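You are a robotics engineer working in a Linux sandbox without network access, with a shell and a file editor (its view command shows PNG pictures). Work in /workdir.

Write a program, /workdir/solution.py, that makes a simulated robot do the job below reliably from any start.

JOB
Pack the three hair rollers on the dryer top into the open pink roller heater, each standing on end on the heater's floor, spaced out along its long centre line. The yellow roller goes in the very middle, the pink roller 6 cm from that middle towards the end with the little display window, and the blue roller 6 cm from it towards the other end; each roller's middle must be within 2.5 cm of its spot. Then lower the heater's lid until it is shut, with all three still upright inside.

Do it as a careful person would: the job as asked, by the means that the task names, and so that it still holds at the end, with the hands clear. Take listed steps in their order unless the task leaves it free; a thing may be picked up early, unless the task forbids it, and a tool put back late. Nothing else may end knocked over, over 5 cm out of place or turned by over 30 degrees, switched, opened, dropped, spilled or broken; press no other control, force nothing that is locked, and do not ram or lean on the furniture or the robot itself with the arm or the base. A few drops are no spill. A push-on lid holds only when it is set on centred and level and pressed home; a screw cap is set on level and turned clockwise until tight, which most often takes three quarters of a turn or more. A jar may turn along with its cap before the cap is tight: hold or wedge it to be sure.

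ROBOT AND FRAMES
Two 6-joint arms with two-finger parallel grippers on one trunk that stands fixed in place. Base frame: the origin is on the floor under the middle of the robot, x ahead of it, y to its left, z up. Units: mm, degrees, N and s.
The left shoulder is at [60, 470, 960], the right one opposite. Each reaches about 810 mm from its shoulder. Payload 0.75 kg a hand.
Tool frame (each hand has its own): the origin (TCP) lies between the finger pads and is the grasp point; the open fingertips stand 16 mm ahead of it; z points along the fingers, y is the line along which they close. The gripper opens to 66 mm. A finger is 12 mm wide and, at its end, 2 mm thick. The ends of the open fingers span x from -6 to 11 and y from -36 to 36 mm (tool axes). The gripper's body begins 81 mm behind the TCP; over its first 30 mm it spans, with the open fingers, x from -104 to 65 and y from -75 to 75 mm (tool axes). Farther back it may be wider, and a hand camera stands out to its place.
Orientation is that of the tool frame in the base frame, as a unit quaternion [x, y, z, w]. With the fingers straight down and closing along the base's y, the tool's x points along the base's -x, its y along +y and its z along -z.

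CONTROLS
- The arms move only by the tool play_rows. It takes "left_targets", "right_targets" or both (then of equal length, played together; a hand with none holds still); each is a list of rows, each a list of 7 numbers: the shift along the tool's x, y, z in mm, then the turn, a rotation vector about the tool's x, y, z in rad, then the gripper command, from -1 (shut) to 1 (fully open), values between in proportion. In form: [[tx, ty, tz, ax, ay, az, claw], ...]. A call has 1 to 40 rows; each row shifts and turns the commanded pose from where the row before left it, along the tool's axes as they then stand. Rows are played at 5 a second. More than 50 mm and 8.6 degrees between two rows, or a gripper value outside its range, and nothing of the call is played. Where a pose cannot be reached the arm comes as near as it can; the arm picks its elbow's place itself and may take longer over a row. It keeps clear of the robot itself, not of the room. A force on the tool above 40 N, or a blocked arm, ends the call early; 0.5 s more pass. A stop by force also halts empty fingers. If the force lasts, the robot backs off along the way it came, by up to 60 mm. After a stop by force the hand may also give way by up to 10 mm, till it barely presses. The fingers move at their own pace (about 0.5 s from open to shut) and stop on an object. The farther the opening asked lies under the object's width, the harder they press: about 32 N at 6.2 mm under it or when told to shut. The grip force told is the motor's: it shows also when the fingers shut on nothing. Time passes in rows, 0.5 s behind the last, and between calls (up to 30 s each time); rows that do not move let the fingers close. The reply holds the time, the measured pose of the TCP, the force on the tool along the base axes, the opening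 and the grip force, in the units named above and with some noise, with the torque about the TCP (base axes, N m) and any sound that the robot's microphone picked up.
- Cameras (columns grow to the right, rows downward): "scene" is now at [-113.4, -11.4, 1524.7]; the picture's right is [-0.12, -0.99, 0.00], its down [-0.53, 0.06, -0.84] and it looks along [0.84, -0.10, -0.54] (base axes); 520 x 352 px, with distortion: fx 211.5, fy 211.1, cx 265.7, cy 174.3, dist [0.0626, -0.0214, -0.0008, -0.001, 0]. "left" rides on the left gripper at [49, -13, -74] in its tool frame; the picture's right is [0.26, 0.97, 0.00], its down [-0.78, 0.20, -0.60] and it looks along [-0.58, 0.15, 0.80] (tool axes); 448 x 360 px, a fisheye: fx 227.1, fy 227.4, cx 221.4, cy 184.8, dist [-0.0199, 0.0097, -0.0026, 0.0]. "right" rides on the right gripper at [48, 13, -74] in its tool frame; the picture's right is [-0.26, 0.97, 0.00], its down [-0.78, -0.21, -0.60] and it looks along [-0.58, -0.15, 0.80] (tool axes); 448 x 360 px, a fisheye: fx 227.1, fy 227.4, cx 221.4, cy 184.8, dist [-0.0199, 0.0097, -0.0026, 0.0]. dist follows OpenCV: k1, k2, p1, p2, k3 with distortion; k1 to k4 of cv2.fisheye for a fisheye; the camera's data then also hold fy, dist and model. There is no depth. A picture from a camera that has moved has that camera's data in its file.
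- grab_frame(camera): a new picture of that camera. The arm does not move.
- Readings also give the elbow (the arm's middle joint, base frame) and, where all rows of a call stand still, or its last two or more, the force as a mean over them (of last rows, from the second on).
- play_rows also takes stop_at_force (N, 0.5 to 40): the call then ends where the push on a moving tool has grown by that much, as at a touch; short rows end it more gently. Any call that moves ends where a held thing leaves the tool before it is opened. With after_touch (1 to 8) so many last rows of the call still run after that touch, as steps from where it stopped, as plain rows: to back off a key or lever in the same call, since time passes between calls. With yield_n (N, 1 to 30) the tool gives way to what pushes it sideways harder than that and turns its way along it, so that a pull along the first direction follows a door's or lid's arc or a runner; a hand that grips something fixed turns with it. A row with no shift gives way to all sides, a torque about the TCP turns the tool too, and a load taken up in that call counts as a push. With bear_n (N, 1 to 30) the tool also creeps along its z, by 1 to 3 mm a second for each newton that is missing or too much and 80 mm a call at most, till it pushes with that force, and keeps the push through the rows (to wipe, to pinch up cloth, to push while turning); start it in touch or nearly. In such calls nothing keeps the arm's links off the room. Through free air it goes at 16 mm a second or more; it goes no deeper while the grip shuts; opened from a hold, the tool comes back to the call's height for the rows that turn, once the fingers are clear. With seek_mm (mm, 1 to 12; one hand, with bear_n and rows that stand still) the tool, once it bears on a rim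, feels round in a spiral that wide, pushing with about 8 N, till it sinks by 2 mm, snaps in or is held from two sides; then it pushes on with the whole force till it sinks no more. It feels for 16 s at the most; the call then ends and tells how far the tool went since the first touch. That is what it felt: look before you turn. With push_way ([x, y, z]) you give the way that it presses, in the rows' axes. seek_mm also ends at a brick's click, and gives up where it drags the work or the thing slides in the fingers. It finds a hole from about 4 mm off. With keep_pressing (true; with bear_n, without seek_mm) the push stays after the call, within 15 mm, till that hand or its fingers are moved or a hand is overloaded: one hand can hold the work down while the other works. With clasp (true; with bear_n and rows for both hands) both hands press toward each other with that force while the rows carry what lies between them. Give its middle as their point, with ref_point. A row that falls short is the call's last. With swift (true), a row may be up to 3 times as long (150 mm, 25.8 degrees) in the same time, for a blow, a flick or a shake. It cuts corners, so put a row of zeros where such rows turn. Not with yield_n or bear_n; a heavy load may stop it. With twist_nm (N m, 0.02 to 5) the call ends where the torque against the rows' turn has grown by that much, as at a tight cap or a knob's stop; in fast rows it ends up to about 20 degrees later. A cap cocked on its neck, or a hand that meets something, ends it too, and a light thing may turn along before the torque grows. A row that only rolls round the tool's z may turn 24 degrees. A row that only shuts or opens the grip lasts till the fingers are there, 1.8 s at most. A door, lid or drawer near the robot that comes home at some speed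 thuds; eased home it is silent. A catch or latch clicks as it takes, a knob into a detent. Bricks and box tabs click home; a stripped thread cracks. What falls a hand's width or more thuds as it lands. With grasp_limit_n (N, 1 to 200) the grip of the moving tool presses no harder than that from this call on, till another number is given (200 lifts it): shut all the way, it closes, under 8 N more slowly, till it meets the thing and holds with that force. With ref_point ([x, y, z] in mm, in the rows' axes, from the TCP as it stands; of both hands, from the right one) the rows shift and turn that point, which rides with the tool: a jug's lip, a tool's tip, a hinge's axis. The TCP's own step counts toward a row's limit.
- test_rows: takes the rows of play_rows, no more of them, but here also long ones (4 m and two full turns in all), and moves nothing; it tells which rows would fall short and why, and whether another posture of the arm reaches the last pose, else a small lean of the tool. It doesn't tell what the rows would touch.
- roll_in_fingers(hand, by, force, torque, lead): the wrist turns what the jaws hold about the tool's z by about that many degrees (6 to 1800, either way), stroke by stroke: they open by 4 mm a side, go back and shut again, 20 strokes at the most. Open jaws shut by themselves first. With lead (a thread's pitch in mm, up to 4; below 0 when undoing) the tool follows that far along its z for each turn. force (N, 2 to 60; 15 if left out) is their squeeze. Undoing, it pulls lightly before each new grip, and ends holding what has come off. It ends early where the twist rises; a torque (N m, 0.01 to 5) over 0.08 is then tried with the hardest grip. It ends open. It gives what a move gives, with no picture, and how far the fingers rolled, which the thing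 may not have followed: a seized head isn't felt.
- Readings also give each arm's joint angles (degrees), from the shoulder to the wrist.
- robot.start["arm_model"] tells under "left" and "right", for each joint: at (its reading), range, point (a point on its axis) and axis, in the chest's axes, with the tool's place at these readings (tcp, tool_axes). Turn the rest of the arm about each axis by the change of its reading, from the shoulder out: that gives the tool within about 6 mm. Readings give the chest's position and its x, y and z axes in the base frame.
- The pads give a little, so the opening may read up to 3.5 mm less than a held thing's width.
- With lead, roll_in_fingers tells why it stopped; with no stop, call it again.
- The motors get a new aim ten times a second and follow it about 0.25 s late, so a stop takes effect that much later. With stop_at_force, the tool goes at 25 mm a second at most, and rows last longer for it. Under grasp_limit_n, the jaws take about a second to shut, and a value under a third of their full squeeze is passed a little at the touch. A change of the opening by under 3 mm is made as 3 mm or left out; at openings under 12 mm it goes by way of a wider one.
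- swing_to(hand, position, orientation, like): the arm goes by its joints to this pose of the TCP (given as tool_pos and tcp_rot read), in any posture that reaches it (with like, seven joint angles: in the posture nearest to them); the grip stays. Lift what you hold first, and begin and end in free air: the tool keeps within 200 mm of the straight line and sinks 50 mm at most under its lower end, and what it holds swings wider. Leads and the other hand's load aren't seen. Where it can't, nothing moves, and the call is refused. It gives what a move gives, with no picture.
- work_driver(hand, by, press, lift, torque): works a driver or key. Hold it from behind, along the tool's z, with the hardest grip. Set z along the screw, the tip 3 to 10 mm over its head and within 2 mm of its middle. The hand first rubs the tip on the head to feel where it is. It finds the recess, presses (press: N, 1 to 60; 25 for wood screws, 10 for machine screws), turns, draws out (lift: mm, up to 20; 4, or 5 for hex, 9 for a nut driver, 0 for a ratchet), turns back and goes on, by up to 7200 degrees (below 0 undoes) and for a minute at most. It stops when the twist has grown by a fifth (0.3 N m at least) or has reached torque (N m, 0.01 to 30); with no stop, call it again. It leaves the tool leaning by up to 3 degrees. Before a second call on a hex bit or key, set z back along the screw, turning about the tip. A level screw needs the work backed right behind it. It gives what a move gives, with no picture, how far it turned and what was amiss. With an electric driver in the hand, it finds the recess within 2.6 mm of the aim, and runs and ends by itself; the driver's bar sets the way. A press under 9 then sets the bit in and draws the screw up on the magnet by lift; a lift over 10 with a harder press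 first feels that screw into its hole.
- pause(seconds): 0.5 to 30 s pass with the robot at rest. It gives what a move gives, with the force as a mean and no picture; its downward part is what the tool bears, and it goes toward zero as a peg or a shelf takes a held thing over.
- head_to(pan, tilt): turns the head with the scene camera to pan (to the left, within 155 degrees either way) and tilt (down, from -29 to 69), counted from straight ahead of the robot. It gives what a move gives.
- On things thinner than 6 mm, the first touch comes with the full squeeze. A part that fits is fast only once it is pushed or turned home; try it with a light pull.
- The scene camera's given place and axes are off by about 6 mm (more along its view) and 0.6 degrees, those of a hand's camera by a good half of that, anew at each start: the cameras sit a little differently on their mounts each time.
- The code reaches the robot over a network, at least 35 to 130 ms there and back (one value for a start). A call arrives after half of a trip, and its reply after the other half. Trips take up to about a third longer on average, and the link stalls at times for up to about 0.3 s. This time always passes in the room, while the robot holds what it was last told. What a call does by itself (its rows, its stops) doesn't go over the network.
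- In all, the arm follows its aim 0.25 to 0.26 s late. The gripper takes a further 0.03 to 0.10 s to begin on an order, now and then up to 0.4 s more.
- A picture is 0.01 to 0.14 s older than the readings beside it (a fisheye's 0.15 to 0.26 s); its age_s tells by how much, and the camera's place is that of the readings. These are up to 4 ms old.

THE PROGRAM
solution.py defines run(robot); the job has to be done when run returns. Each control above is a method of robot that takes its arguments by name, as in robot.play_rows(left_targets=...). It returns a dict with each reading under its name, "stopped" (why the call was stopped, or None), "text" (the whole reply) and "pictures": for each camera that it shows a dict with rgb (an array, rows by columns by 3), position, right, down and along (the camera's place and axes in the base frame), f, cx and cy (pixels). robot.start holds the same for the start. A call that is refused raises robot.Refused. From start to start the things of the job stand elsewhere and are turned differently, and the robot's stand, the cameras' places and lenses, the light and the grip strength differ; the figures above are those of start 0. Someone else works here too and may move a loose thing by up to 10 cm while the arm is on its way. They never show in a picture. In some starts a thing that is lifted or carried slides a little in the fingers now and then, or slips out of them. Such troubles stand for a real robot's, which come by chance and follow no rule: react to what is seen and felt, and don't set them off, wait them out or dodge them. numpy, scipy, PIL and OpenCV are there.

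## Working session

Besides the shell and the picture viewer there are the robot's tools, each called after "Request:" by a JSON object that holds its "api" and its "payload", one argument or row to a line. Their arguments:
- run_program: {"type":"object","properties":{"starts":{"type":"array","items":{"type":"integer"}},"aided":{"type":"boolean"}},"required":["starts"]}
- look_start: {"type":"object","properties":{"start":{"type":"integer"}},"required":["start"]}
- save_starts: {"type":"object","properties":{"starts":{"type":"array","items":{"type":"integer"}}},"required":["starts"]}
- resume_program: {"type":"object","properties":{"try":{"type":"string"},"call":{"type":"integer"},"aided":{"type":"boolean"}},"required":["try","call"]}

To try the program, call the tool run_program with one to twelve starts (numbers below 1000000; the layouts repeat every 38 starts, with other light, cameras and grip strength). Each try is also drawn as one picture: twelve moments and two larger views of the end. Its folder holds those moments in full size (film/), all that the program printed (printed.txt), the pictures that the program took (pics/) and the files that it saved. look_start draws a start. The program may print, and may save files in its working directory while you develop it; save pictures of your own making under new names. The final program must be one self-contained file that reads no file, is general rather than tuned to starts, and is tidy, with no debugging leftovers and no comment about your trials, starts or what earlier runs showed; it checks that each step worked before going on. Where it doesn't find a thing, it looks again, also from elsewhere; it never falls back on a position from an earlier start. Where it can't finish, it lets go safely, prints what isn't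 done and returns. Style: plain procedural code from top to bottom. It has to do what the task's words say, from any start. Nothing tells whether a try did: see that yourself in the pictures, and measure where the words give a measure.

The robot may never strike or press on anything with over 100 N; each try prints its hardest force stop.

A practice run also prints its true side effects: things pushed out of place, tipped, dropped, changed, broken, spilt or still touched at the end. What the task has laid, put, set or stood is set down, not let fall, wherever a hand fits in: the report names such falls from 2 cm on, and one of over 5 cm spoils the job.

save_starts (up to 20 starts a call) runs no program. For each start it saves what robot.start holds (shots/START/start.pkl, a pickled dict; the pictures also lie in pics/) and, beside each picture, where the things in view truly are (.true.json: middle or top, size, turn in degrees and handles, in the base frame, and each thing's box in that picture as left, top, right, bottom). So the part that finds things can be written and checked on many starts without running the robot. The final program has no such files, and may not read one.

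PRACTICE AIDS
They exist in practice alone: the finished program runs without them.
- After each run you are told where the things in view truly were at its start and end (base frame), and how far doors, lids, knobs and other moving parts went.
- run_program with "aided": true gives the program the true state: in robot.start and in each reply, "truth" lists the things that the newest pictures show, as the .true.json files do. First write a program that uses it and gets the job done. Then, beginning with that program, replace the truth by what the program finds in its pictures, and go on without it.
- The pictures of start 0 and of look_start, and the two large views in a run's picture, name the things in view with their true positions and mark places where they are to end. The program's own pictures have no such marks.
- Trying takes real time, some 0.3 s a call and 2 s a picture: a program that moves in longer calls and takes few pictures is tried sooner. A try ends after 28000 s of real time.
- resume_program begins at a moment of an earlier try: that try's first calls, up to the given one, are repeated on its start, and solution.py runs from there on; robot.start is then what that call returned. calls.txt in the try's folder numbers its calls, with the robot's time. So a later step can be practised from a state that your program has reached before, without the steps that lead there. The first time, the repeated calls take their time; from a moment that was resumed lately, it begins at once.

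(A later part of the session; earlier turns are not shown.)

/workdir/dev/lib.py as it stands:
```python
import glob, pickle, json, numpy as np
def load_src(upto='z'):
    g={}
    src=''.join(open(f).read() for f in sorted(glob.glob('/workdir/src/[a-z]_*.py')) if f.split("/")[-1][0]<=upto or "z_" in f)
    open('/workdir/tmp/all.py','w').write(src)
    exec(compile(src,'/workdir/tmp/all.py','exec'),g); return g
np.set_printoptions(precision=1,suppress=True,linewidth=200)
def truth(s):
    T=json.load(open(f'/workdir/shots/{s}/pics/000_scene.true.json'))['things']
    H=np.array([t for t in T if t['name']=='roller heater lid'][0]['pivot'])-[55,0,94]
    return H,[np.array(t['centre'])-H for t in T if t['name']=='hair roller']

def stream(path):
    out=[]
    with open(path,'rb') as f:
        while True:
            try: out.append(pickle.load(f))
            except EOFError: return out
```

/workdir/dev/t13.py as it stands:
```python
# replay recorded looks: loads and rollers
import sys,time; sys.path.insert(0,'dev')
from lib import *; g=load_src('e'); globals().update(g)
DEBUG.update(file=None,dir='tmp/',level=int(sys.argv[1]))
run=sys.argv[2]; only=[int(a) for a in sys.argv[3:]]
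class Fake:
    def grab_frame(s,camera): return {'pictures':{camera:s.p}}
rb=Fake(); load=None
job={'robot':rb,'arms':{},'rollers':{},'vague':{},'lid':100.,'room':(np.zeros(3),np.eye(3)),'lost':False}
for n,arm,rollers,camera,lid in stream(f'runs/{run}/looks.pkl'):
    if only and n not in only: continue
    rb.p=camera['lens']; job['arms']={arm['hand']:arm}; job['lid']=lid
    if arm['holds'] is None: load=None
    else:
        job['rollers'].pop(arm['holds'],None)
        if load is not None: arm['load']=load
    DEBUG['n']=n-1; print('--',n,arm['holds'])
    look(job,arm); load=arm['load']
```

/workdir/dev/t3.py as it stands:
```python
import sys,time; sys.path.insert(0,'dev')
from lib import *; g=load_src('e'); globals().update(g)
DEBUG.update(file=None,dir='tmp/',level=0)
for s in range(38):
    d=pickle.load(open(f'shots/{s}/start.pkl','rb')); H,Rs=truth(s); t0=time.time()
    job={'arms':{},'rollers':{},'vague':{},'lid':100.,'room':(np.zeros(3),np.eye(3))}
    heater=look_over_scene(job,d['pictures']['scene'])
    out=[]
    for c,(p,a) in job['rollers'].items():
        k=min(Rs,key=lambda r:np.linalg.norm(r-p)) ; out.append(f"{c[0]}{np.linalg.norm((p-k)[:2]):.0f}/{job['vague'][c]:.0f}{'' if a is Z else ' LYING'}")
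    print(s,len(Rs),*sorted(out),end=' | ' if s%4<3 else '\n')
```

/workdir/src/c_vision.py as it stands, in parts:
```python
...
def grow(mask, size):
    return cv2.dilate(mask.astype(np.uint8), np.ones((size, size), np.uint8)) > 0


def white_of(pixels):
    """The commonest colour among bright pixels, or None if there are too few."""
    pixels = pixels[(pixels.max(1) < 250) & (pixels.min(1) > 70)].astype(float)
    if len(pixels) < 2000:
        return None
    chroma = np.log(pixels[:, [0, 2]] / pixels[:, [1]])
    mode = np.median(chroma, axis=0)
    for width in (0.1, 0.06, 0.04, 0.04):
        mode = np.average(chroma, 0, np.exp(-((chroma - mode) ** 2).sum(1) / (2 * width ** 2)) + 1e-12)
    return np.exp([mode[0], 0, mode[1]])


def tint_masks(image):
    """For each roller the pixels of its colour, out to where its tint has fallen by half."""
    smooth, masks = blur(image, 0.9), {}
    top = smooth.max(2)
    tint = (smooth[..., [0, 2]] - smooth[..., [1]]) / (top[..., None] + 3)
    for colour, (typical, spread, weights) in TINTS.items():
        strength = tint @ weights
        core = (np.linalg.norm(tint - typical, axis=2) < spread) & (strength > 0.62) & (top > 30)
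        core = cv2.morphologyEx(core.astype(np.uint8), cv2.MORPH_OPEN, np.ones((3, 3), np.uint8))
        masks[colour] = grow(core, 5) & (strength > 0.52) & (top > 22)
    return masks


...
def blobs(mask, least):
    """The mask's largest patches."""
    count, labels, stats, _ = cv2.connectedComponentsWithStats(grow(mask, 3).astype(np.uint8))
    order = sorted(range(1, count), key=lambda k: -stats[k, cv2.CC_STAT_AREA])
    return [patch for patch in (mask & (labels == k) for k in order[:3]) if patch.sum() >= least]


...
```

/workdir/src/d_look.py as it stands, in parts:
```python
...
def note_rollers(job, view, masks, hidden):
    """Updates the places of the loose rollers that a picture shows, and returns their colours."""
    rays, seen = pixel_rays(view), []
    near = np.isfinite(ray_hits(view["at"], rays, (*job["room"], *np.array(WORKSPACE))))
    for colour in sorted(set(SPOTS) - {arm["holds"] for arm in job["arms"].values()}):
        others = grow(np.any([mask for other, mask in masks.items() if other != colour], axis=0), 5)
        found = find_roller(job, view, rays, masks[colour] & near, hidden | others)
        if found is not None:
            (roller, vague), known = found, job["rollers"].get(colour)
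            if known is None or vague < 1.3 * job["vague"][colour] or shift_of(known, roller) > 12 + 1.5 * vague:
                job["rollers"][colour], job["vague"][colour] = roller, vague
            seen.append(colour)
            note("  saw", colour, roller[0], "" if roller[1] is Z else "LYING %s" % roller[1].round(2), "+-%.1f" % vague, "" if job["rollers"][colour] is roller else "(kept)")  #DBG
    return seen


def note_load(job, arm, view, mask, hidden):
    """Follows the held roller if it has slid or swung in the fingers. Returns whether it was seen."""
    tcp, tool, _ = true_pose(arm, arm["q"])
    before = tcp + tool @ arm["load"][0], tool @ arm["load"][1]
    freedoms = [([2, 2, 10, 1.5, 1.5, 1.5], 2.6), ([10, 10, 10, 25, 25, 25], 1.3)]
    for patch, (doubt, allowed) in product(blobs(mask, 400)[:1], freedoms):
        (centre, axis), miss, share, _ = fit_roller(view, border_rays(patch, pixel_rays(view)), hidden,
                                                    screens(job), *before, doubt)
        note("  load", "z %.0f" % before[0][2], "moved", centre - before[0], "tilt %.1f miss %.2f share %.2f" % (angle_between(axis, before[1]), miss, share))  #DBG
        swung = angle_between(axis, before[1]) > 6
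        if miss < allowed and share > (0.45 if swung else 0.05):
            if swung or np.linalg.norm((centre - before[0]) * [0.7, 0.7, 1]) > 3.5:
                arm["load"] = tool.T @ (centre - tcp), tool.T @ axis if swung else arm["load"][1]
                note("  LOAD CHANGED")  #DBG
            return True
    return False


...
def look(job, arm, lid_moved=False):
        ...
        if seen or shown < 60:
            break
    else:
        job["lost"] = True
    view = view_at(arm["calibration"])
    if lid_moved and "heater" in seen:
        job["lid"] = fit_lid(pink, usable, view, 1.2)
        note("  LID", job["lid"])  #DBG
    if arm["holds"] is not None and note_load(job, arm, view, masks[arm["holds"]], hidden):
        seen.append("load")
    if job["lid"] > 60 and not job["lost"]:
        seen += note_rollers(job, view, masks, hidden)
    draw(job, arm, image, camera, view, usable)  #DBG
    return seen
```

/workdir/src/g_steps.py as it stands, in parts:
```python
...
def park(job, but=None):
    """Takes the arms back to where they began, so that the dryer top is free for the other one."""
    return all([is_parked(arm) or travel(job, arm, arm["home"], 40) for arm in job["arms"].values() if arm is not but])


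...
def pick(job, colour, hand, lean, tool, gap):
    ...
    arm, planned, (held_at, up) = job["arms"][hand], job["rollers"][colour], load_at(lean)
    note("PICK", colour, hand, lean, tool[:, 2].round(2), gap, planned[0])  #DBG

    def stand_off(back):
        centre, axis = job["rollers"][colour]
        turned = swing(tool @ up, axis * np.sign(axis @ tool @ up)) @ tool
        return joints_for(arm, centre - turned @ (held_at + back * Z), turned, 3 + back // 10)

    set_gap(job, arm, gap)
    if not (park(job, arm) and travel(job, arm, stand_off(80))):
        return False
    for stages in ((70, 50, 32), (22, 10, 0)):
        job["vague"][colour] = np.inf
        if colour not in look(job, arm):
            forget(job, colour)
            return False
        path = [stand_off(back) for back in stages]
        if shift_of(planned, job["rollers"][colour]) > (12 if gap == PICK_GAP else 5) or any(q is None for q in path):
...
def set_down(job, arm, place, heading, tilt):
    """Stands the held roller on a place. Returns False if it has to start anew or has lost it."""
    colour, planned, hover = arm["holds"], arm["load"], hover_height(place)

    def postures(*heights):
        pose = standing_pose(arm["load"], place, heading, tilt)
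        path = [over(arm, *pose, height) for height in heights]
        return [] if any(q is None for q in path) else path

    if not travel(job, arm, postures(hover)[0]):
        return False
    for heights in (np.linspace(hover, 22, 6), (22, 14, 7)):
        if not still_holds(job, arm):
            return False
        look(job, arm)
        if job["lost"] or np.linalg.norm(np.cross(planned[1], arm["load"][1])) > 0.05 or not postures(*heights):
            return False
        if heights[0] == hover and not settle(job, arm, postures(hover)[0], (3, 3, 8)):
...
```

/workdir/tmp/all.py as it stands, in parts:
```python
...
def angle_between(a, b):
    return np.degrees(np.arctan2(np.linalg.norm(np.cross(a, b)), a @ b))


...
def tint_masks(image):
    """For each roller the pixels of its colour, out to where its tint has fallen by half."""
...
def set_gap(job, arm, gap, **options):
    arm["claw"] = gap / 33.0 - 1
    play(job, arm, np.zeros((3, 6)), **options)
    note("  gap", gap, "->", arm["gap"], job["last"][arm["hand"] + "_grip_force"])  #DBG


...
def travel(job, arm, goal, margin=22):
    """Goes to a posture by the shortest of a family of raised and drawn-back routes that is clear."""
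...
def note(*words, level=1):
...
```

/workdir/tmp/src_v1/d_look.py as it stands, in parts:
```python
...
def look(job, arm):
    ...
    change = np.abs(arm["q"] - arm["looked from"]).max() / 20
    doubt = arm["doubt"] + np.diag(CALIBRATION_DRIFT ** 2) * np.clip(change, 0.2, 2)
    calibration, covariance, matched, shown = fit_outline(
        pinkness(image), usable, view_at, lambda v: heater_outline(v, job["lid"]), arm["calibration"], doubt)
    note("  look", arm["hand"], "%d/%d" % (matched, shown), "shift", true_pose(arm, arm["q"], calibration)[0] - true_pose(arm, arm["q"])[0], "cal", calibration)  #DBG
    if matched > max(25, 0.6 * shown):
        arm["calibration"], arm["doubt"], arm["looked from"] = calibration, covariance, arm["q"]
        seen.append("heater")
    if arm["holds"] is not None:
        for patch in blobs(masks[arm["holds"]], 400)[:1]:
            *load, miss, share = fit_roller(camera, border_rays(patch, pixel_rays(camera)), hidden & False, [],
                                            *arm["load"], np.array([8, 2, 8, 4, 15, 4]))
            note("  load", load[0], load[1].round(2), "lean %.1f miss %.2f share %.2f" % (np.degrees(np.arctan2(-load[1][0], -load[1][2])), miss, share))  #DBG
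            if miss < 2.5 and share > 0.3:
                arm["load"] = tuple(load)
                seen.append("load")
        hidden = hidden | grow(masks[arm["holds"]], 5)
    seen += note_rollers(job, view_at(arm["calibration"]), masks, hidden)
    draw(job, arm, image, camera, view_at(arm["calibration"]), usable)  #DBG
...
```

View /workdir/tmp/m.png

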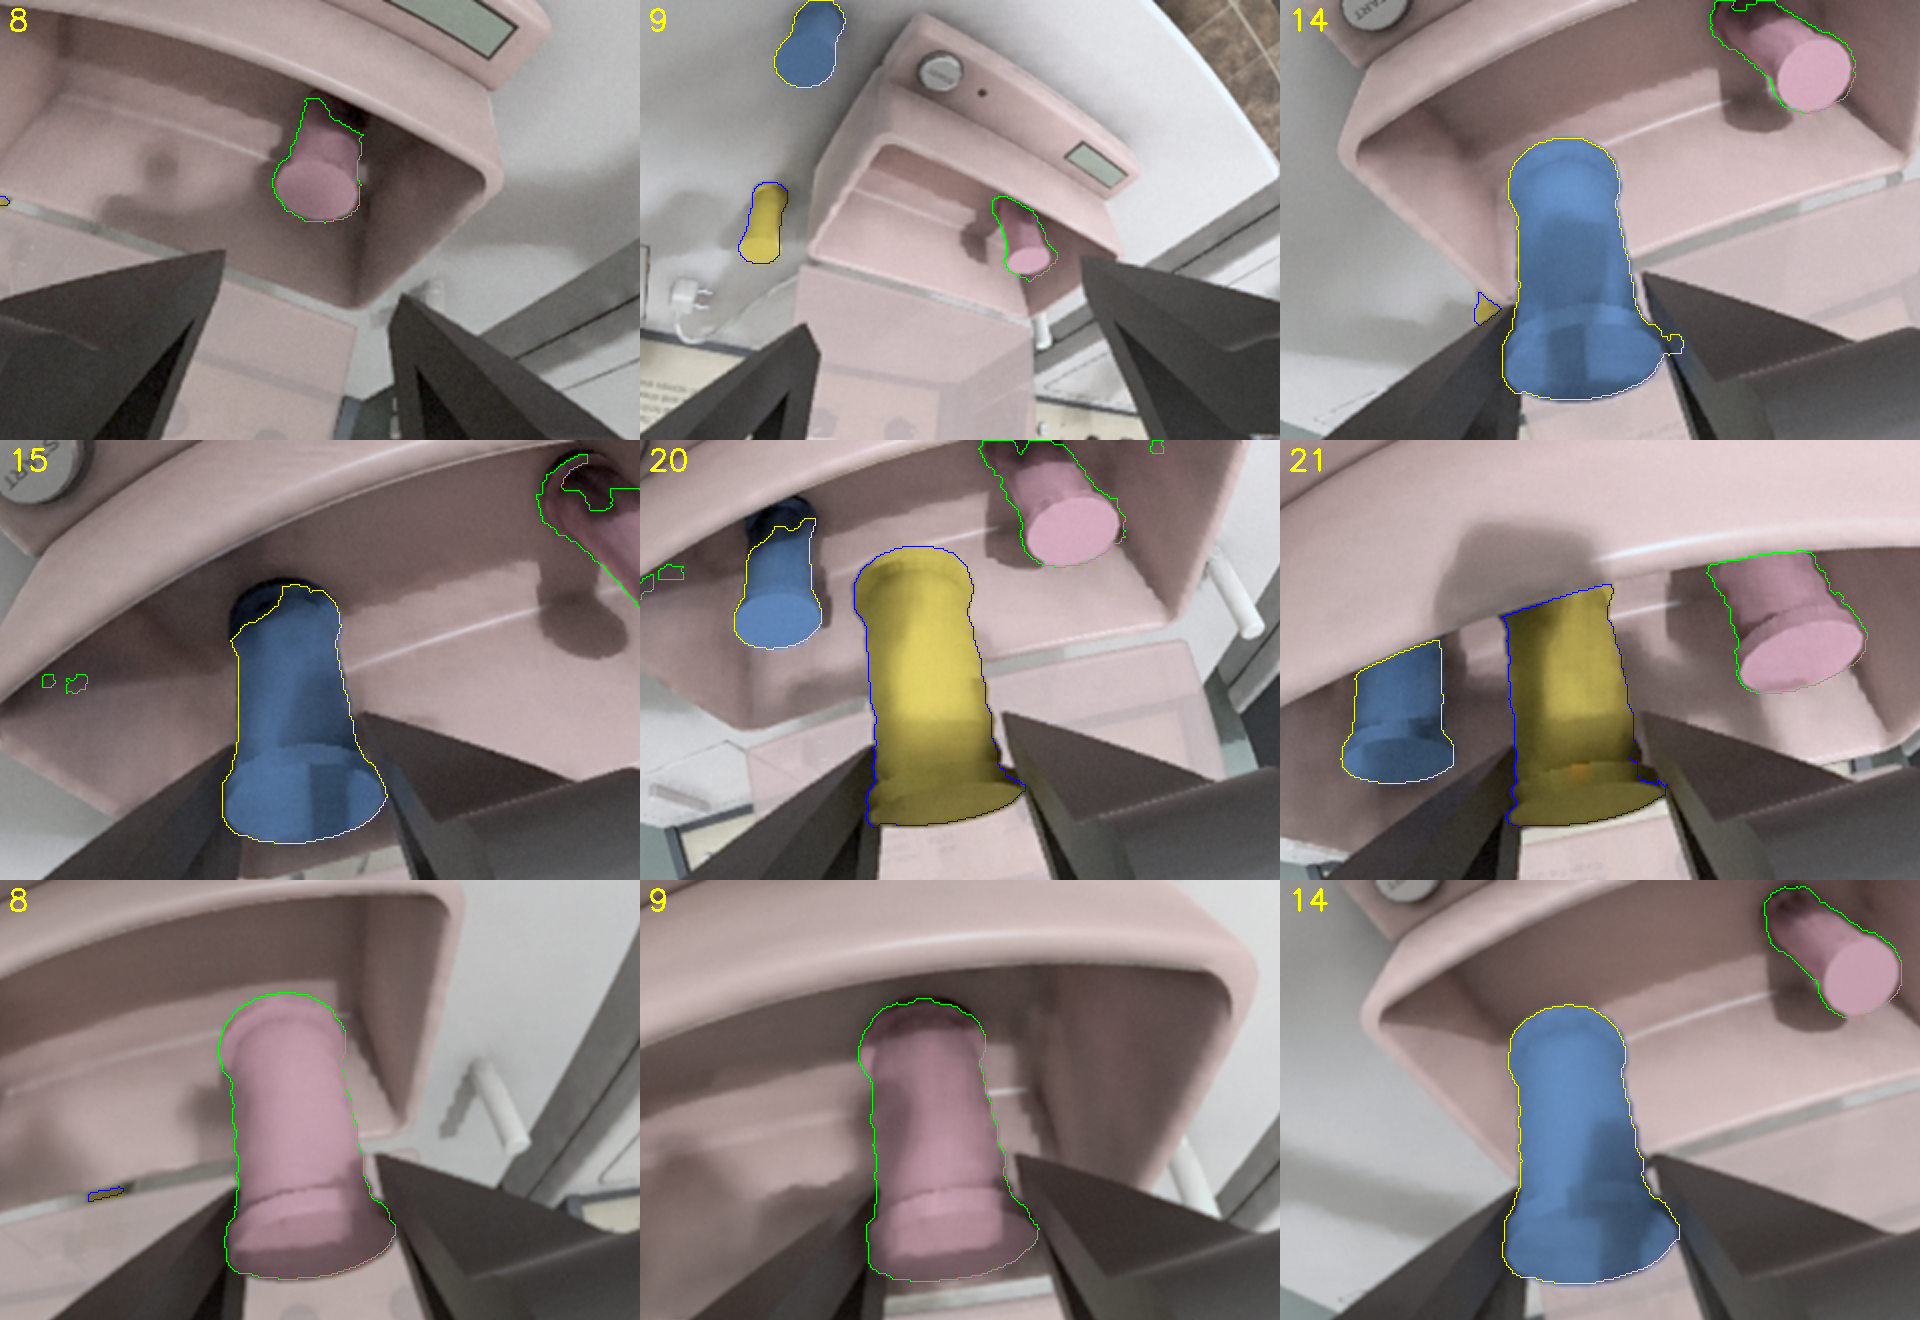

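```bash
cd /workdir && export OMP_NUM_THREADS=1 && python3 - <<'E'
import re
def sub(f,a,b):
    s=open(f).read(); assert s.count(a)==1,(f,a,s.count(a)); open(f,'w').write(s.replace(a,b))
sub('src/c_vision.py','''def white_of(pixels):''','''def thick_parts(mask, size):
    return cv2.morphologyEx(mask.astype(np.uint8), cv2.MORPH_OPEN, np.ones((size, size), np.uint8)) > 0


def white_of(pixels):''')
sub('src/c_vision.py','''        core = cv2.morphologyEx(core.astype(np.uint8), cv2.MORPH_OPEN, np.ones((3, 3), np.uint8))
        masks[colour] = grow(core, 5) & ''','''        masks[colour] = grow(thick_parts(core, 3), 5) & ''')
sub('src/d_look.py','''product(blobs(mask, 400)[:1], freedoms)''','''product(blobs(mask & grow(thick_parts(mask, 7), 7), 400)[:1], freedoms)''')
sub('src/d_look.py','''        swung = angle_between(axis, before[1]) > 6
        if miss < allowed and share > (0.45 if swung else 0.05):
            if swung or np.linalg.norm((centre - before[0]) * [0.7, 0.7, 1]) > 3.5:
                arm["load"] = tool.T @ (centre - tcp), tool.T @ axis if swung else arm["load"][1]
                note("  LOAD CHANGED")  #DBG
            return True
    return False
''','''        swung, sunk = angle_between(axis, before[1]) > 6, before[0][2] - centre[2]
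        if miss < allowed and share > 0.45:
            arm["load"] = tool.T @ (centre - tcp), tool.T @ (axis if swung else before[1])
            (swung or sunk > 3) and note("  LOAD CHANGED")  #DBG
            return
        if miss < allowed and not swung:
            if share > 0.05 and sunk > 3:
                arm["load"] = arm["load"][0] - sunk * tool[2], arm["load"][1]
                note("  LOAD CHANGED")  #DBG
            return
''')
sub('src/d_look.py','''"""Follows the held roller if it has slid or swung in the fingers. Returns whether it was seen."""''','''"""Measures how the held roller sits in the fingers; where little of it shows, only if it has sunk."""''')
sub('src/d_look.py','''    if arm["holds"] is not None and note_load(job, arm, view, masks[arm["holds"]], hidden):
        seen.append("load")
''','''    if arm["holds"] is not None:
        note_load(job, arm, view, masks[arm["holds"]], hidden)
''')
E
for r in 011_start14 011_start1; do python3 dev/t13.py 1 $r | grep -E "load|LOAD|^--.*(pink|blue|yellow)" | paste -sd' ' | sed 's/-- /\n/g' | sed 's/  */ /g'; done
```

```text
5 pink load z 76 moved [ 0.2 -0.7 1.2] tilt 1.1 miss 0.51 share 0.62 
6 pink load z 134 moved [-0.7 -0. 0.2] tilt 1.0 miss 1.10 share 0.62 
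7 pink load z 67 moved [-1.5 -0.6 0.7] tilt 0.1 miss 0.39 share 0.16 
13 blue load z 72 moved [-0.9 -0.4 2. ] tilt 2.0 miss 0.80 share 0.59 
14 blue load z 136 moved [-0.4 -0.1 0.9] tilt 1.3 miss 4.73 share 0.62 load z 136 moved [-13. 4.2 7.6] tilt 19.7 miss 1.59 share 0.56 
15 blue load z 68 moved [-3.6 0.9 2.1] tilt 1.3 miss 1.03 share 0.16 
19 yellow load z 77 moved [-1.4 -1.8 0.2] tilt 1.1 miss 0.57 share 0.56 
20 yellow load z 132 moved [-0.1 -0.1 0.6] tilt 1.5 miss 1.48 share 0.56 
21 yellow load z 73 moved [-4.5 0.1 -0.2] tilt 1.5 miss 1.60 share 0.09

7 pink load z 73 moved [-2.2 -3. 0.7] tilt 1.9 miss 1.57 share 0.62 
8 pink load z 129 moved [-0.2 -0.1 -0.6] tilt 1.3 miss 0.75 share 0.59 
9 pink load z 70 moved [-2. 0.1 1. ] tilt 0.9 miss 0.68 share 0.12 
13 blue load z 72 moved [-2.8 -0.8 4. ] tilt 1.9 miss 1.62 share 0.59 
14 blue load z 134 moved [-1.1 0.3 0.8] tilt 2.6 miss 1.55 share 0.59 
15 blue load z 70 moved [-2.1 0.7 0.5] tilt 1.0 miss 0.76 share 0.12
```

```bash
cd /workdir && export OMP_NUM_THREADS=1 && sed -i 's/blobs(mask \& grow(thick_parts(mask, 7), 7), 400)/blobs(mask \& grow(thick_parts(mask, 7), 3), 400)/' src/d_look.py && for r in 011_start14 011_start1; do python3 dev/t13.py 1 $r | grep -E "load|LOAD|^--.*(pink|blue|yellow)" | paste -sd' ' | sed 's/-- /\n/g' | sed 's/  */ /g'; done; python3 - <<'E'
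import sys; sys.path.insert(0,'/workdir/dev')
from lib import *; g=load_src('e'); globals().update(g)
L={l[0]:l for l in stream('runs/011_start14/looks.pkl')}
_,arm,rollers,camera,lid=L[14]; image=camera['lens']['rgb']/arm['white']; M=tint_masks(image)['blue']
for r in range(156,190): print(''.join('#' if v else '.' for v in M[r,240:275]))
E
```

```text
5 pink load z 76 moved [ 0.2 -0.7 1.2] tilt 1.1 miss 0.51 share 0.62 
6 pink load z 134 moved [-0.7 -0. 0.2] tilt 1.0 miss 0.91 share 0.62 
7 pink load z 67 moved [-1.5 -0.6 0.7] tilt 0.1 miss 0.38 share 0.16 
13 blue load z 72 moved [-0.9 -0.4 2. ] tilt 2.0 miss 0.80 share 0.59 
14 blue load z 136 moved [-0.4 -0.1 0.9] tilt 1.2 miss 4.73 share 0.62 load z 136 moved [-13.2 4.2 7.7] tilt 20.0 miss 1.58 share 0.56 
15 blue load z 68 moved [-3.6 0.9 2.1] tilt 1.3 miss 1.03 share 0.16 
19 yellow load z 77 moved [-1.4 -1.8 0.2] tilt 1.1 miss 0.57 share 0.56 
20 yellow load z 132 moved [ 0.6 -0.4 -0.1] tilt 1.4 miss 1.13 share 0.59 
21 yellow load z 72 moved [-3.5 0. 0.2] tilt 1.4 miss 1.34 share 0.09

7 pink load z 73 moved [-2.2 -3. 0.7] tilt 1.9 miss 1.57 share 0.62 
8 pink load z 129 moved [-0.2 -0.1 -0.6] tilt 1.3 miss 0.75 share 0.59 
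9 pink load z 70 moved [-2. 0.1 1. ] tilt 0.9 miss 0.68 share 0.12 
13 blue load z 72 moved [-2.8 -0.8 4. ] tilt 1.9 miss 1.62 share 0.59 
14 blue load z 134 moved [-1.1 0.3 0.8] tilt 2.6 miss 1.55 share 0.59 
15 blue load z 70 moved [-2.1 0.7 0.5] tilt 1.0 miss 0.76 share 0.12
#####..............................
######.............................
######.............................
#######............................
########...........................
#########..........................
#############......................
##############.....................
###############....................
################...................
################...................
################....#####..........
###################.######.........
###################.######.........
###########################........
###########################........
###########################........
###########################........
##########################.........
##########################.........
##########################.........
#################..#...............
#################..................
################...................
################...................
###############....................
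##############.....................
##############.....................
#############......................
#############......................
############.......................
###########........................
##########.........................
#########..........................
```

```bash
cd /workdir && export OMP_NUM_THREADS=1 && sed -i 's/blobs(mask \& grow(thick_parts(mask, 7), 3), 400)/blobs(mask \& grow(thick_parts(mask, 7), 3) \& ~hidden, 400)/' src/d_look.py && grep -n "thick_parts" src/*.py && for r in 011_start14 011_start1; do python3 dev/t13.py 1 $r | grep -E "load|LOAD|^--.*(pink|blue|yellow)" | paste -sd' ' | sed 's/-- /\n/g' | sed 's/  */ /g'; done
```

```text
src/c_vision.py:78:def thick_parts(mask, size):
src/c_vision.py:102:        masks[colour] = grow(thick_parts(core, 3), 5) & (strength > 0.52) & (top > 22)
src/d_look.py:75:    for patch, (doubt, allowed) in product(blobs(mask & grow(thick_parts(mask, 7), 3) & ~hidden, 400)[:1], freedoms):

5 pink load z 76 moved [ 0.3 -1.2 0.8] tilt 0.4 miss 0.31 share 0.62 
6 pink load z 134 moved [-0.2 0.3 -0. ] tilt 0.7 miss 0.76 share 0.62 
7 pink load z 66 moved [-1. -0.4 0.7] tilt 0.8 miss 0.35 share 0.16 
13 blue load z 72 moved [0.1 0.6 0.9] tilt 0.5 miss 0.23 share 0.62 
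14 blue load z 135 moved [-0. -0.3 -0.1] tilt 0.4 miss 0.23 share 0.66 
15 blue load z 67 moved [-0.6 0.1 1.1] tilt 0.4 miss 0.42 share 0.16 
19 yellow load z 77 moved [-1.5 -1. -0. ] tilt 0.6 miss 0.38 share 0.56 
20 yellow load z 132 moved [ 1.3 -0.5 -1.3] tilt 0.6 miss 0.23 share 0.62 
21 yellow load z 70 moved [0. 0.1 0. ] tilt 0.1 miss 0.09 share 0.09

7 pink load z 73 moved [-0.7 -1.4 -1.1] tilt 0.8 miss 0.32 share 0.59 
8 pink load z 127 moved [-1.2 -0.1 0.4] tilt 0.6 miss 0.37 share 0.59 
9 pink load z 69 moved [-1.8 0.1 1.2] tilt 0.8 miss 0.59 share 0.12 
13 blue load z 72 moved [-0.7 0. 1.6] tilt 0.8 miss 0.25 share 0.59 
14 blue load z 132 moved [-1. -0.1 0.7] tilt 0.7 miss 0.34 share 0.62 
15 blue load z 67 moved [-0.5 0. 1. ] tilt 0.4 miss 0.39 share 0.12
```

```bash
cd /workdir && export OMP_NUM_THREADS=1 && cat > dev/ed.py <<'E'
def sub(f,a,b):
    f='/workdir/src/'+f; s=open(f).read(); assert s.count(a)==1,(f,a,s.count(a)); open(f,'w').write(s.replace(a,b))
E
python3 - <<'E'
import sys; sys.path.insert(0,'dev'); from ed import sub
sub('d_look.py','blobs(mask & grow(thick_parts(mask, 7), 3) & ~hidden, 400)','blobs(mask & ~hidden, 400)')
sub('c_vision.py','''def thick_parts(mask, size):
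    return cv2.morphologyEx(mask.astype(np.uint8), cv2.MORPH_OPEN, np.ones((size, size), np.uint8)) > 0


''','')
sub('c_vision.py','''        masks[colour] = grow(thick_parts(core, 3), 5) & ''','''        core = cv2.morphologyEx(core.astype(np.uint8), cv2.MORPH_OPEN, np.ones((3, 3), np.uint8))
        masks[colour] = grow(core, 5) & ''')
sub('d_look.py','masks[colour] & near, hidden','masks[colour] & near & ~hidden, hidden')
sub('g_steps.py','''    set_gap(job, arm, gap)
    if not (park(job, arm) and travel(job, arm, stand_off(80))):''','''    set_gap(job, arm, gap)
    if stand_off(80) is None or not (park(job, arm) and travel(job, arm, stand_off(80))):''')
sub('g_steps.py','''    if not travel(job, arm, postures(hover)[0]):''','''    if not (postures(hover) and travel(job, arm, postures(hover)[0])):''')
E
for r in 011_start14 011_start1; do python3 dev/t13.py 1 $r | grep -E "load|LOAD|^--|saw" | paste -sd' ' | sed 's/-- /\n/g' | sed 's/  */ /g' | cut -c1-200; done; python3 dev/t3.py 2>&1 | tail -8; python3 dev/build.py
```

```text
1 None saw pink [-90.6 162.4 30.1] +-8.4 
2 None saw blue [ -57.9 -147.5 28.5] +-9.4 saw pink [-91.9 161.9 31.4] +-4.7 
3 None saw pink [-91.9 163. 31.9] +-3.5 
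4 None saw pink [-91.6 163.3 31.5] +-2.4 
5 pink load z 76 moved [ 0.3 -1.2 0.8] tilt 0.4 miss 0.31 share 0.62 
6 pink load z 134 moved [-0.2 0.3 -0.1] tilt 0.7 miss 1.00 share 0.62 
7 pink load z 66 moved [-1. -0.4 0.7] tilt 0.8 miss 0.35 share 0.16 
8 None saw pink [ 2. 52.1 48.5] +-7.8 
9 None saw blue [ -59. -145.9 30.7] +-5.9 saw yellow [ 95.7 -121.8 29.5] +-7.3 
10 None saw blue [ -57.9 -147.3 29.3] +-5.0 
11 None saw blue [ -58.8 -146. 31. ] +-3.6 saw yellow [ 96.8 -121.7 29.4] +-6.2 
12 None saw blue [ -58.9 -145.6 30.6] +-2.5 saw yellow [ 96.3 -122. 29.5] +-10.0 (kept) 
13 blue load z 72 moved [0.1 0.6 0.9] tilt 0.5 miss 0.23 share 0.62 
14 blue load z 135 moved [-0. -0.3 -0.1] tilt 0.4 miss 0.23 share 0.66 saw pink [-0.9 49.7 52.3] +-6.2 
15 blue load z 67 moved [-0.6 0.1 1.1] tilt 0.4 miss 0.42 share 0.16 saw pink [-2.6 48.1 50.9] +-5.0 
16 None saw blue [ 6. -53.6 45.9] +-7.5 saw pink [-0.9 50.2 51.2] +-6.9 (kept) 
17 None saw yellow [ 94.7 -121.5 32. ] +-3.4 
18 None saw yellow [ 95.4 -121.1 31.7] +-2.3 
19 yellow load z 77 moved [-1.5 -1. -0. ] tilt 0.6 miss 0.38 share 0.56 
20 yellow load z 132 moved [ 1.3 -0.5 -1.3] tilt 0.6 miss 0.23 share 0.62 saw blue [ 4.6 -52.9 47.2] +-7.5 
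21 yellow load z 70 moved [0. 0.1 0. ] tilt 0.1 miss 0.09 share 0.09 saw pink [-4.3 49.7 49.7] +-4.3 
22 None saw blue [ 5.7 -53.7 46.2] +-8.7 saw pink [-1.1 52.1 49.2] +-9.5 (kept) saw yellow [ 7.6 -5.3 46.5] +-8.9 
23 None saw blue [ 4.8 -53.2 46.6] +-10.4 saw yellow [ 6.8 -4.1 46.1] +-11.2 
24 None saw blue [ 5.4 -54. 45.8] +-8.6 saw pink [ 1.5 52.8 48.8] +-8.7 (kept) saw yellow [ 6.6 -5.3 47.1] +-8.3 
25 None saw blue [ 2.4 -54.4 45.8] +-14.4 (kept) 
26 None saw blue [ 3.5 -53. 46.3] +-11.7 (kept) 
27 None 
28 None 
29 None 
30 None 
31 None

1 None saw pink [-117.2 198.2 30.9] +-9.2 saw yellow [152.1 -76.3 29.4] +-12.1 
2 None saw blue [-108.6 -199.4 28. ] +-5.1 saw pink [-117.6 194.8 32.4] +-7.8 
3 None saw pink [-118.9 195.3 31.8] +-3.4 
4 None saw pink [-151.6 154. 32.8] +-2.8 
5 None saw pink [-150.9 154.1 30.8] +-3.4 
6 None saw pink [-151. 154.3 30.1] +-2.3 
7 pink load z 73 moved [-0.7 -1.4 -1.1] tilt 0.8 miss 0.32 share 0.59 
8 pink load z 127 moved [-1.2 -0.1 0.4] tilt 0.6 miss 0.37 share 0.59 
9 pink load z 69 moved [-1.8 0.1 1.2] tilt 0.8 miss 0.59 share 0.12 
10 None saw pink [ 8.1 52.6 48.7] +-7.2 
11 None saw blue [-109.1 -196.4 29.1] +-3.5 saw yellow [160. -74.4 27. ] +-10.3 
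12 None saw blue [-108.8 -196.8 28.7] +-2.5 saw yellow [165.4 -73.2 25.3] +-10.0 
13 blue load z 72 moved [-0.7 0. 1.6] tilt 0.8 miss 0.25 share 0.59 
14 blue load z 132 moved [-1. -0.1 0.7] tilt 0.7 miss 0.34 share 0.62 saw pink [ 7.3 52.5 50.2] +-6.0 
15 blue load z 67 moved [-0.5 0. 1. ] tilt 0.4 miss 0.40 share 0.12 saw pink [ 4.3 48.6 50.4] +-5.7 
16 None saw blue [ 2.6 -53.1 45.6] +-7.0 saw pink [ 6.5 52. 50.7] +-6.3 
17 None saw yellow [151.8 -77.2 29.5] +-2.8 
18 None saw yellow [152. -77.4 29.1] +-3.1 
19 None saw yellow [152.4 -76.7 29.3] +-1.8 
20 None saw blue [ 1.5 -50.1 46.8] +-12.1 (kept) saw pink [ 8.3 52.4 49.9] +-10.9 (kept) saw yellow [154. -75.5 28.4] +-5.5 (kept) 
21 None saw yellow [152.7 -75.9 29.2] +-3.0 (kept) 
22 None saw yellow [152.7 -75.5 29.9] +-1.9 
23 None saw pink [ 7.2 56.2 48.8] +-11.1 (kept) saw yellow [153.7 -74.9 28.2] +-5.6 (kept) 
24 None saw yellow [153.7 -76.2 29.3] +-2.9 (kept) 
25 None saw yellow [153.3 -75.6 30. ] +-1.8 
26 None saw blue [ 1.4 -50.2 47.1] +-12.2 (kept) saw pink [ 7.9 54.4 49.4] +-11.1 (kept) saw yellow [153.7 -75.5 29. ] +-5.5 (kept) 
27 None saw yellow [152.9 -76.2 30.3] +-3.0 (kept) 
28 None saw yellow [153.6 -76.6 30. ] +-1.9 
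29 None saw pink [ 7.7 52.4 50.3] +-10.9 (kept) saw yellow [153.5 -76.3 29.3] +-5.5 (kept) 
30 None saw yellow [153.5 -76.2 30.2] +-2.9 (kept) 
31 None saw yellow [153.2 -75.6 30.8] +-1.6 
32 None saw blue [ 1.3 -50.2 47. ] +-11.6 (kept) saw pink [ 7. 56.3 48.6] +-11.1 (kept) saw yellow [153.8 -75.9 29.1] +-5.5 (kept) 
33 None saw yellow [152.9 -76.9 30. ] +-2.9 (kept) 
34 None saw yellow [152.8 -75.7 30.7] +-1.9 
35 None saw pink [ 8.9 48.5 51.1] +-10.5 (kept) saw yellow [154.1 -75.5 28.7] +-5.5 (kept) 
36 None saw yellow [153.2 -75.9 29.8] +-2.9 (kept) 
37 None saw yellow [153.3 -76.9 30.4] +-1.8 
38 None saw pink [ 8.4 49.2 50.9] +-10.8 (kept) saw yellow [153.5 -75.5 28.7] +-5.5 (kept) 
39 None saw yellow [153.9 -76.5 29.8] +-2.9 (kept) 
40 None saw yellow [153. -76. 30.3] +-1.9 
41 None saw yellow [153.7 -75.6 28.7] +-5.6 (kept) 
42 None saw yellow [152.8 -76.7 29.2] +-2.9 (kept) 
43 None saw yellow [153.3 -76.2 30.4] +-1.9 
44 None saw pink [ 7.8 54.4 49.3] +-11.0 (kept) saw yellow [154.5 -74.5 28.5] +-5.5 (kept) 
45 None saw yellow [153.4 -76.3 29.6] +-2.8 (kept) 
46 None saw yellow [153.8 -76.3 30.6] +-1.8 
47 None saw blue [ 1.5 -49.7 46.7] +-11.6 (kept) saw pink [ 7.6 57.7 48.2] +-11.3 (kept) saw yellow [154.6 -74.8 28.8] +-5.6 (kept) 
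48 None saw yellow [153.8 -76.5 29.1] +-2.8 (kept) 
49 None saw yellow [153.8 -76.1 30. ] +-1.6 
50 None saw blue [ 1.4 -49.7 46.5] +-12.8 (kept) saw pink [ 7.7 54. 49.3] +-11.4 (kept) saw yellow [153.9 -75.1 28.5] +-5.5 (kept) 
51 None saw yellow [153.5 -75.8 30.2] +-2.9 (kept) 
52 None saw yellow [153.8 -76.5 31.2] +-1.8 
53 None saw blue [ 1.7 -49.6 46.7] +-12.2 (kept) saw pink [ 8.3 51.7 50.4] +-10.9 (kept) saw yellow [154.7 -74.6 28.4] +-5.6 (kept) 
54 None saw yellow [153.4 -76.6 29.6] +-2.8 (kept) 
55 None saw yellow [154.1 -76.6 29.2] +-2.7 (kept) 
56 None saw yellow [153.9 -76. 29.9] +-3.0 (kept) 
57 None saw yellow [153.7 -76. 30. ] +-1.9 
58 None saw pink [ 8.8 45.5 52.2] +-11.0 (kept) saw yellow [153.9 -74.9 28.3] +-5.5 (kept) 
59 None saw yellow [154.4 -75.8 30. ] +-2.9 (kept) 
60 None saw yellow [153.9 -76.1 30.9] +-1.8 
61 None saw blue [ 1.7 -50. 47. ] +-12.2 (kept) saw pink [ 8.1 52.4 50.2] +-10.8 (kept) saw yellow [154.1 -75. 29.2] +-5.5 (kept) 
62 None saw yellow [153.7 -74.9 28.7] +-3.0 (kept) 
63 None saw yellow [153.6 -75.3 30.2] +-1.7 
64 None saw blue [ 1.2 -50.3 46.8] +-12.9 (kept) saw pink [ 7. 52.4 50.1] +-10.9 (kept) saw yellow [154. -74.2 28.7] +-5.6 (kept) 
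65 None saw yellow [153.9 -76.6 30.8] +-2.9 (kept) 
66 None saw yellow [154. -76.7 30.5] +-1.9 
67 None saw pink [ 7.9 53.5 49.5] +-10.9 (kept) saw yellow [153.8 -74.9 28.9] +-5.5 (kept) 
68 None saw yellow [154.1 -75.5 29.8] +-3.0 (kept) 
69 None saw yellow [154. -76.1 30.9] +-1.9 
Traceback (most recent call last):
  File "/workdir/dev/t3.py", line 7, in <module>
    heater=look_over_scene(job,d['pictures']['scene'])
           ^^^^^^^^^^^^^^^
NameError: name 'look_over_scene' is not defined
1429 lines
```

Request:
{"api": "run_program", "payload": {
  "starts": [1,7,9,20]
}}

```text
start 1: the program ran to its end; ended at 329 s after 153 calls; force stops 0; side effects: none; picture: runs/012_start1/film.png
truly, at the start (base frame, mm): hair roller middle [423.0, 85.0, 945.0], turned -2.0 degrees; hair roller middle [430.0, -307.0, 945.0], turned -85.0 degrees; roller heater lid middle [606.0, -110.0, 1067.0], turned to 100.0 degrees (shut 0.0, open 100.0); roller heater start button middle [464.0, -185.0, 955.0], slid to -0.0 (shut 0.0, open 3.0); washer lid middle [620.0, 602.0, 910.0], turned to -0.0 degrees (shut 0.0, open 100.0)
truly, at the end (base frame, mm): hair roller middle [543.0, -59.0, 961.0], turned -38.0 degrees; roller heater lid middle [536.0, -110.0, 1010.0], turned to -0.0 degrees (shut 0.0, open 100.0); roller heater start button middle [464.0, -185.0, 955.0], slid to -0.0 (shut 0.0, open 3.0); washer lid middle [620.0, 602.0, 910.0], turned to -0.0 degrees (shut 0.0, open 100.0)
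truly, parts that move: roller heater lid turns from 0 (shut) to 100 (open) degrees: 100 at the start, -0 to 100 on the way, -0 at the end; roller heater start button slides from 0 (shut) to 3 (open) mm: -0 at the start, -0 to -0 on the way, -0 at the end; washer lid turns from 0 (shut) to 100 (open) degrees: -0 at the start, -0 to -0 on the way, -0 at the end; dryer heat dial turns from 0 (shut) to 110 (open) degrees: 110 at the start, 110 to 110 on the way, 110 at the end; dryer cycle dial turns from 0 (shut) to 240 (open) degrees: 0 at the start, 0 to 0 on the way, 0 at the end; dryer lint screen slides from 0 (shut) to 200 (open) mm: -0 at the start, -0 to -0 on the way, -0 at the end; dryer start button slides from 0 (shut) to 3 (open) mm: -0 at the start, -0 to -0 on the way, -0 at the end
The heater could not be found.
Not done: the lid is not shut.

start 7: the program ran to its end; ended at 334 s after 108 calls; force stops 0; side effects: none; picture: runs/012_start7/film.png
truly, at the start (base frame, mm): hair roller middle [372.0, 249.0, 945.0], turned -56.0 degrees; hair roller middle [654.0, -82.0, 945.0], turned -34.0 degrees; hair roller middle [572.0, -132.0, 945.0], turned -90.0 degrees; roller heater lid middle [556.0, 40.0, 1067.0], turned to 100.0 degrees (shut 0.0, open 100.0); lip balm middle [600.0, 220.0, 948.0], turned -90.0 degrees
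truly, at the end (base frame, mm): hair roller middle [491.0, 92.0, 961.0], turned -3.0 degrees; hair roller middle [350.0, -129.0, 945.0], turned -145.0 degrees; hair roller middle [491.0, -7.0, 961.0], turned -74.0 degrees; roller heater lid middle [556.0, 40.0, 1067.0], turned to 100.0 degrees (shut 0.0, open 100.0); roller heater start button middle [414.0, -35.0, 955.0], slid to -0.0 (shut 0.0, open 3.0); roller heater middle [470.0, 40.0, 959.0], turned -90.0 degrees; roller heater cord middle [690.0, -44.0, 931.0]; lip balm middle [600.0, 220.0, 948.0], turned -90.0 degrees; roller heater plug middle [740.0, -124.0, 929.0], turned 71.0 degrees
truly, parts that move: roller heater lid turns from 0 (shut) to 100 (open) degrees: 100 at the start, 100 to 100 on the way, 100 at the end; roller heater start button slides from 0 (shut) to 3 (open) mm: -0 at the start, -0 to -0 on the way, -0 at the end; dryer heat dial turns from 0 (shut) to 110 (open) degrees: 110 at the start, 110 to 110 on the way, 110 at the end; dryer cycle dial turns from 0 (shut) to 240 (open) degrees: 0 at the start, 0 to 0 on the way, 0 at the end; dryer lint screen slides from 0 (shut) to 200 (open) mm: -0 at the start, -0 to -0 on the way, -0 at the end; dryer start button slides from 0 (shut) to 3 (open) mm: -0 at the start, -0 to -0 on the way, -0 at the end; dryer door turns from 0 (shut) to 88 (open) degrees: -0 at the start, -0 to -0 on the way, -0 at the end
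Not done: the yellow roller was not seen standing on its spot.
Not done: the lid is not shut.

start 9: the program ran to its end; ended at 320 s after 137 calls; force stops 4, the hardest at 40 N; side effects: none; picture: runs/012_start9/film.png
truly, at the start (base frame, mm): hair roller middle [430.0, 190.0, 945.0], turned -86.0 degrees; hair roller middle [656.0, -26.0, 945.0], turned -119.0 degrees; hair roller middle [531.0, -125.0, 945.0], turned 30.0 degrees; roller heater lid middle [556.0, 40.0, 1067.0], turned to 100.0 degrees (shut 0.0, open 100.0); lip balm middle [600.0, 220.0, 948.0], turned -90.0 degrees
truly, at the end (base frame, mm): hair roller middle [496.0, 93.0, 961.0], turned -38.0 degrees; hair roller middle [656.0, -26.0, 945.0], turned -119.0 degrees; hair roller middle [500.0, -16.0, 961.0], turned -26.0 degrees; roller heater lid middle [556.0, 40.0, 1067.0], turned to 100.0 degrees (shut 0.0, open 100.0); lip balm middle [600.0, 220.0, 948.0], turned -90.0 degrees
truly, parts that move: roller heater lid turns from 0 (shut) to 100 (open) degrees: 100 at the start, 100 to 100 on the way, 100 at the end; roller heater start button slides from 0 (shut) to 3 (open) mm: -0 at the start, -0 to -0 on the way, -0 at the end; dryer lint screen slides from 0 (shut) to 200 (open) mm: -0 at the start, -0 to -0 on the way, -0 at the end; dryer start button slides from 0 (shut) to 3 (open) mm: -0 at the start, -0 to -0 on the way, -0 at the end; dryer heat dial turns from 0 (shut) to 110 (open) degrees: 110 at the start, 110 to 110 on the way, 110 at the end; dryer cycle dial turns from 0 (shut) to 240 (open) degrees: 0 at the start, 0 to 0 on the way, 0 at the end; washer start button slides from 0 (shut) to 3 (open) mm: -0 at the start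, -0 to -0 on the way, -0 at the end; dryer door turns from 0 (shut) to 88 (open) degrees: -0 at the start, -0 to -0 on the way, -0 at the end
Not done: the yellow roller was not seen standing on its spot.
Not done: the lid is not shut.

start 20: the program ran to its end; ended at 316 s after 158 calls; force stops 0; side effects: none; picture: runs/012_start20/film.png
truly, at the start (base frame, mm): hair roller middle [363.0, 4.0, 945.0], turned -12.0 degrees; roller heater top [490.0, -160.0, 931.0], turned -90.0 degrees; hair roller middle [505.0, -334.0, 945.0], turned -142.0 degrees; roller heater lid middle [556.0, -160.0, 1067.0], turned to 100.0 degrees (shut 0.0, open 100.0); roller heater start button middle [414.0, -235.0, 955.0], slid to -0.0 (shut 0.0, open 3.0); roller heater middle [470.0, -160.0, 959.0], turned -90.0 degrees; washer lid middle [570.0, 551.0, 910.0], turned to -0.0 degrees (shut 0.0, open 100.0)
truly, at the end (base frame, mm): hair roller middle [493.0, -106.0, 961.0], turned -44.0 degrees; roller heater top [490.0, -160.0, 931.0], turned -90.0 degrees; hair roller middle [492.0, -211.0, 961.0], turned -162.0 degrees; roller heater lid middle [556.0, -159.0, 1067.0], turned to 99.5 degrees (shut 0.0, open 100.0); roller heater start button middle [415.0, -235.0, 955.0], slid to -0.0 (shut 0.0, open 3.0); roller heater middle [470.0, -160.0, 959.0], turned -90.0 degrees; washer lid middle [570.0, 551.0, 910.0], turned to -0.0 degrees (shut 0.0, open 100.0)
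truly, parts that move: roller heater lid turns from 0 (shut) to 100 (open) degrees: 100 at the start, 99.5 to 100 on the way, 99.5 at the end; roller heater start button slides from 0 (shut) to 3 (open) mm: -0 at the start, -0 to -0 on the way, -0 at the end; washer lid turns from 0 (shut) to 100 (open) degrees: -0 at the start, -0 to -0 on the way, -0 at the end; dryer lint screen slides from 0 (shut) to 200 (open) mm: -0 at the start, -0 to -0 on the way, -0 at the end; dryer heat dial turns from 0 (shut) to 110 (open) degrees: 110 at the start, 110 to 110 on the way, 110 at the end; dryer start button slides from 0 (shut) to 3 (open) mm: -0 at the start, -0 to -0 on the way, -0 at the end; dryer cycle dial turns from 0 (shut) to 240 (open) degrees: 0 at the start, 0 to 0 on the way, 0 at the end
Not done: the yellow roller was not seen standing on its spot.
Not done: the lid is not shut.
```

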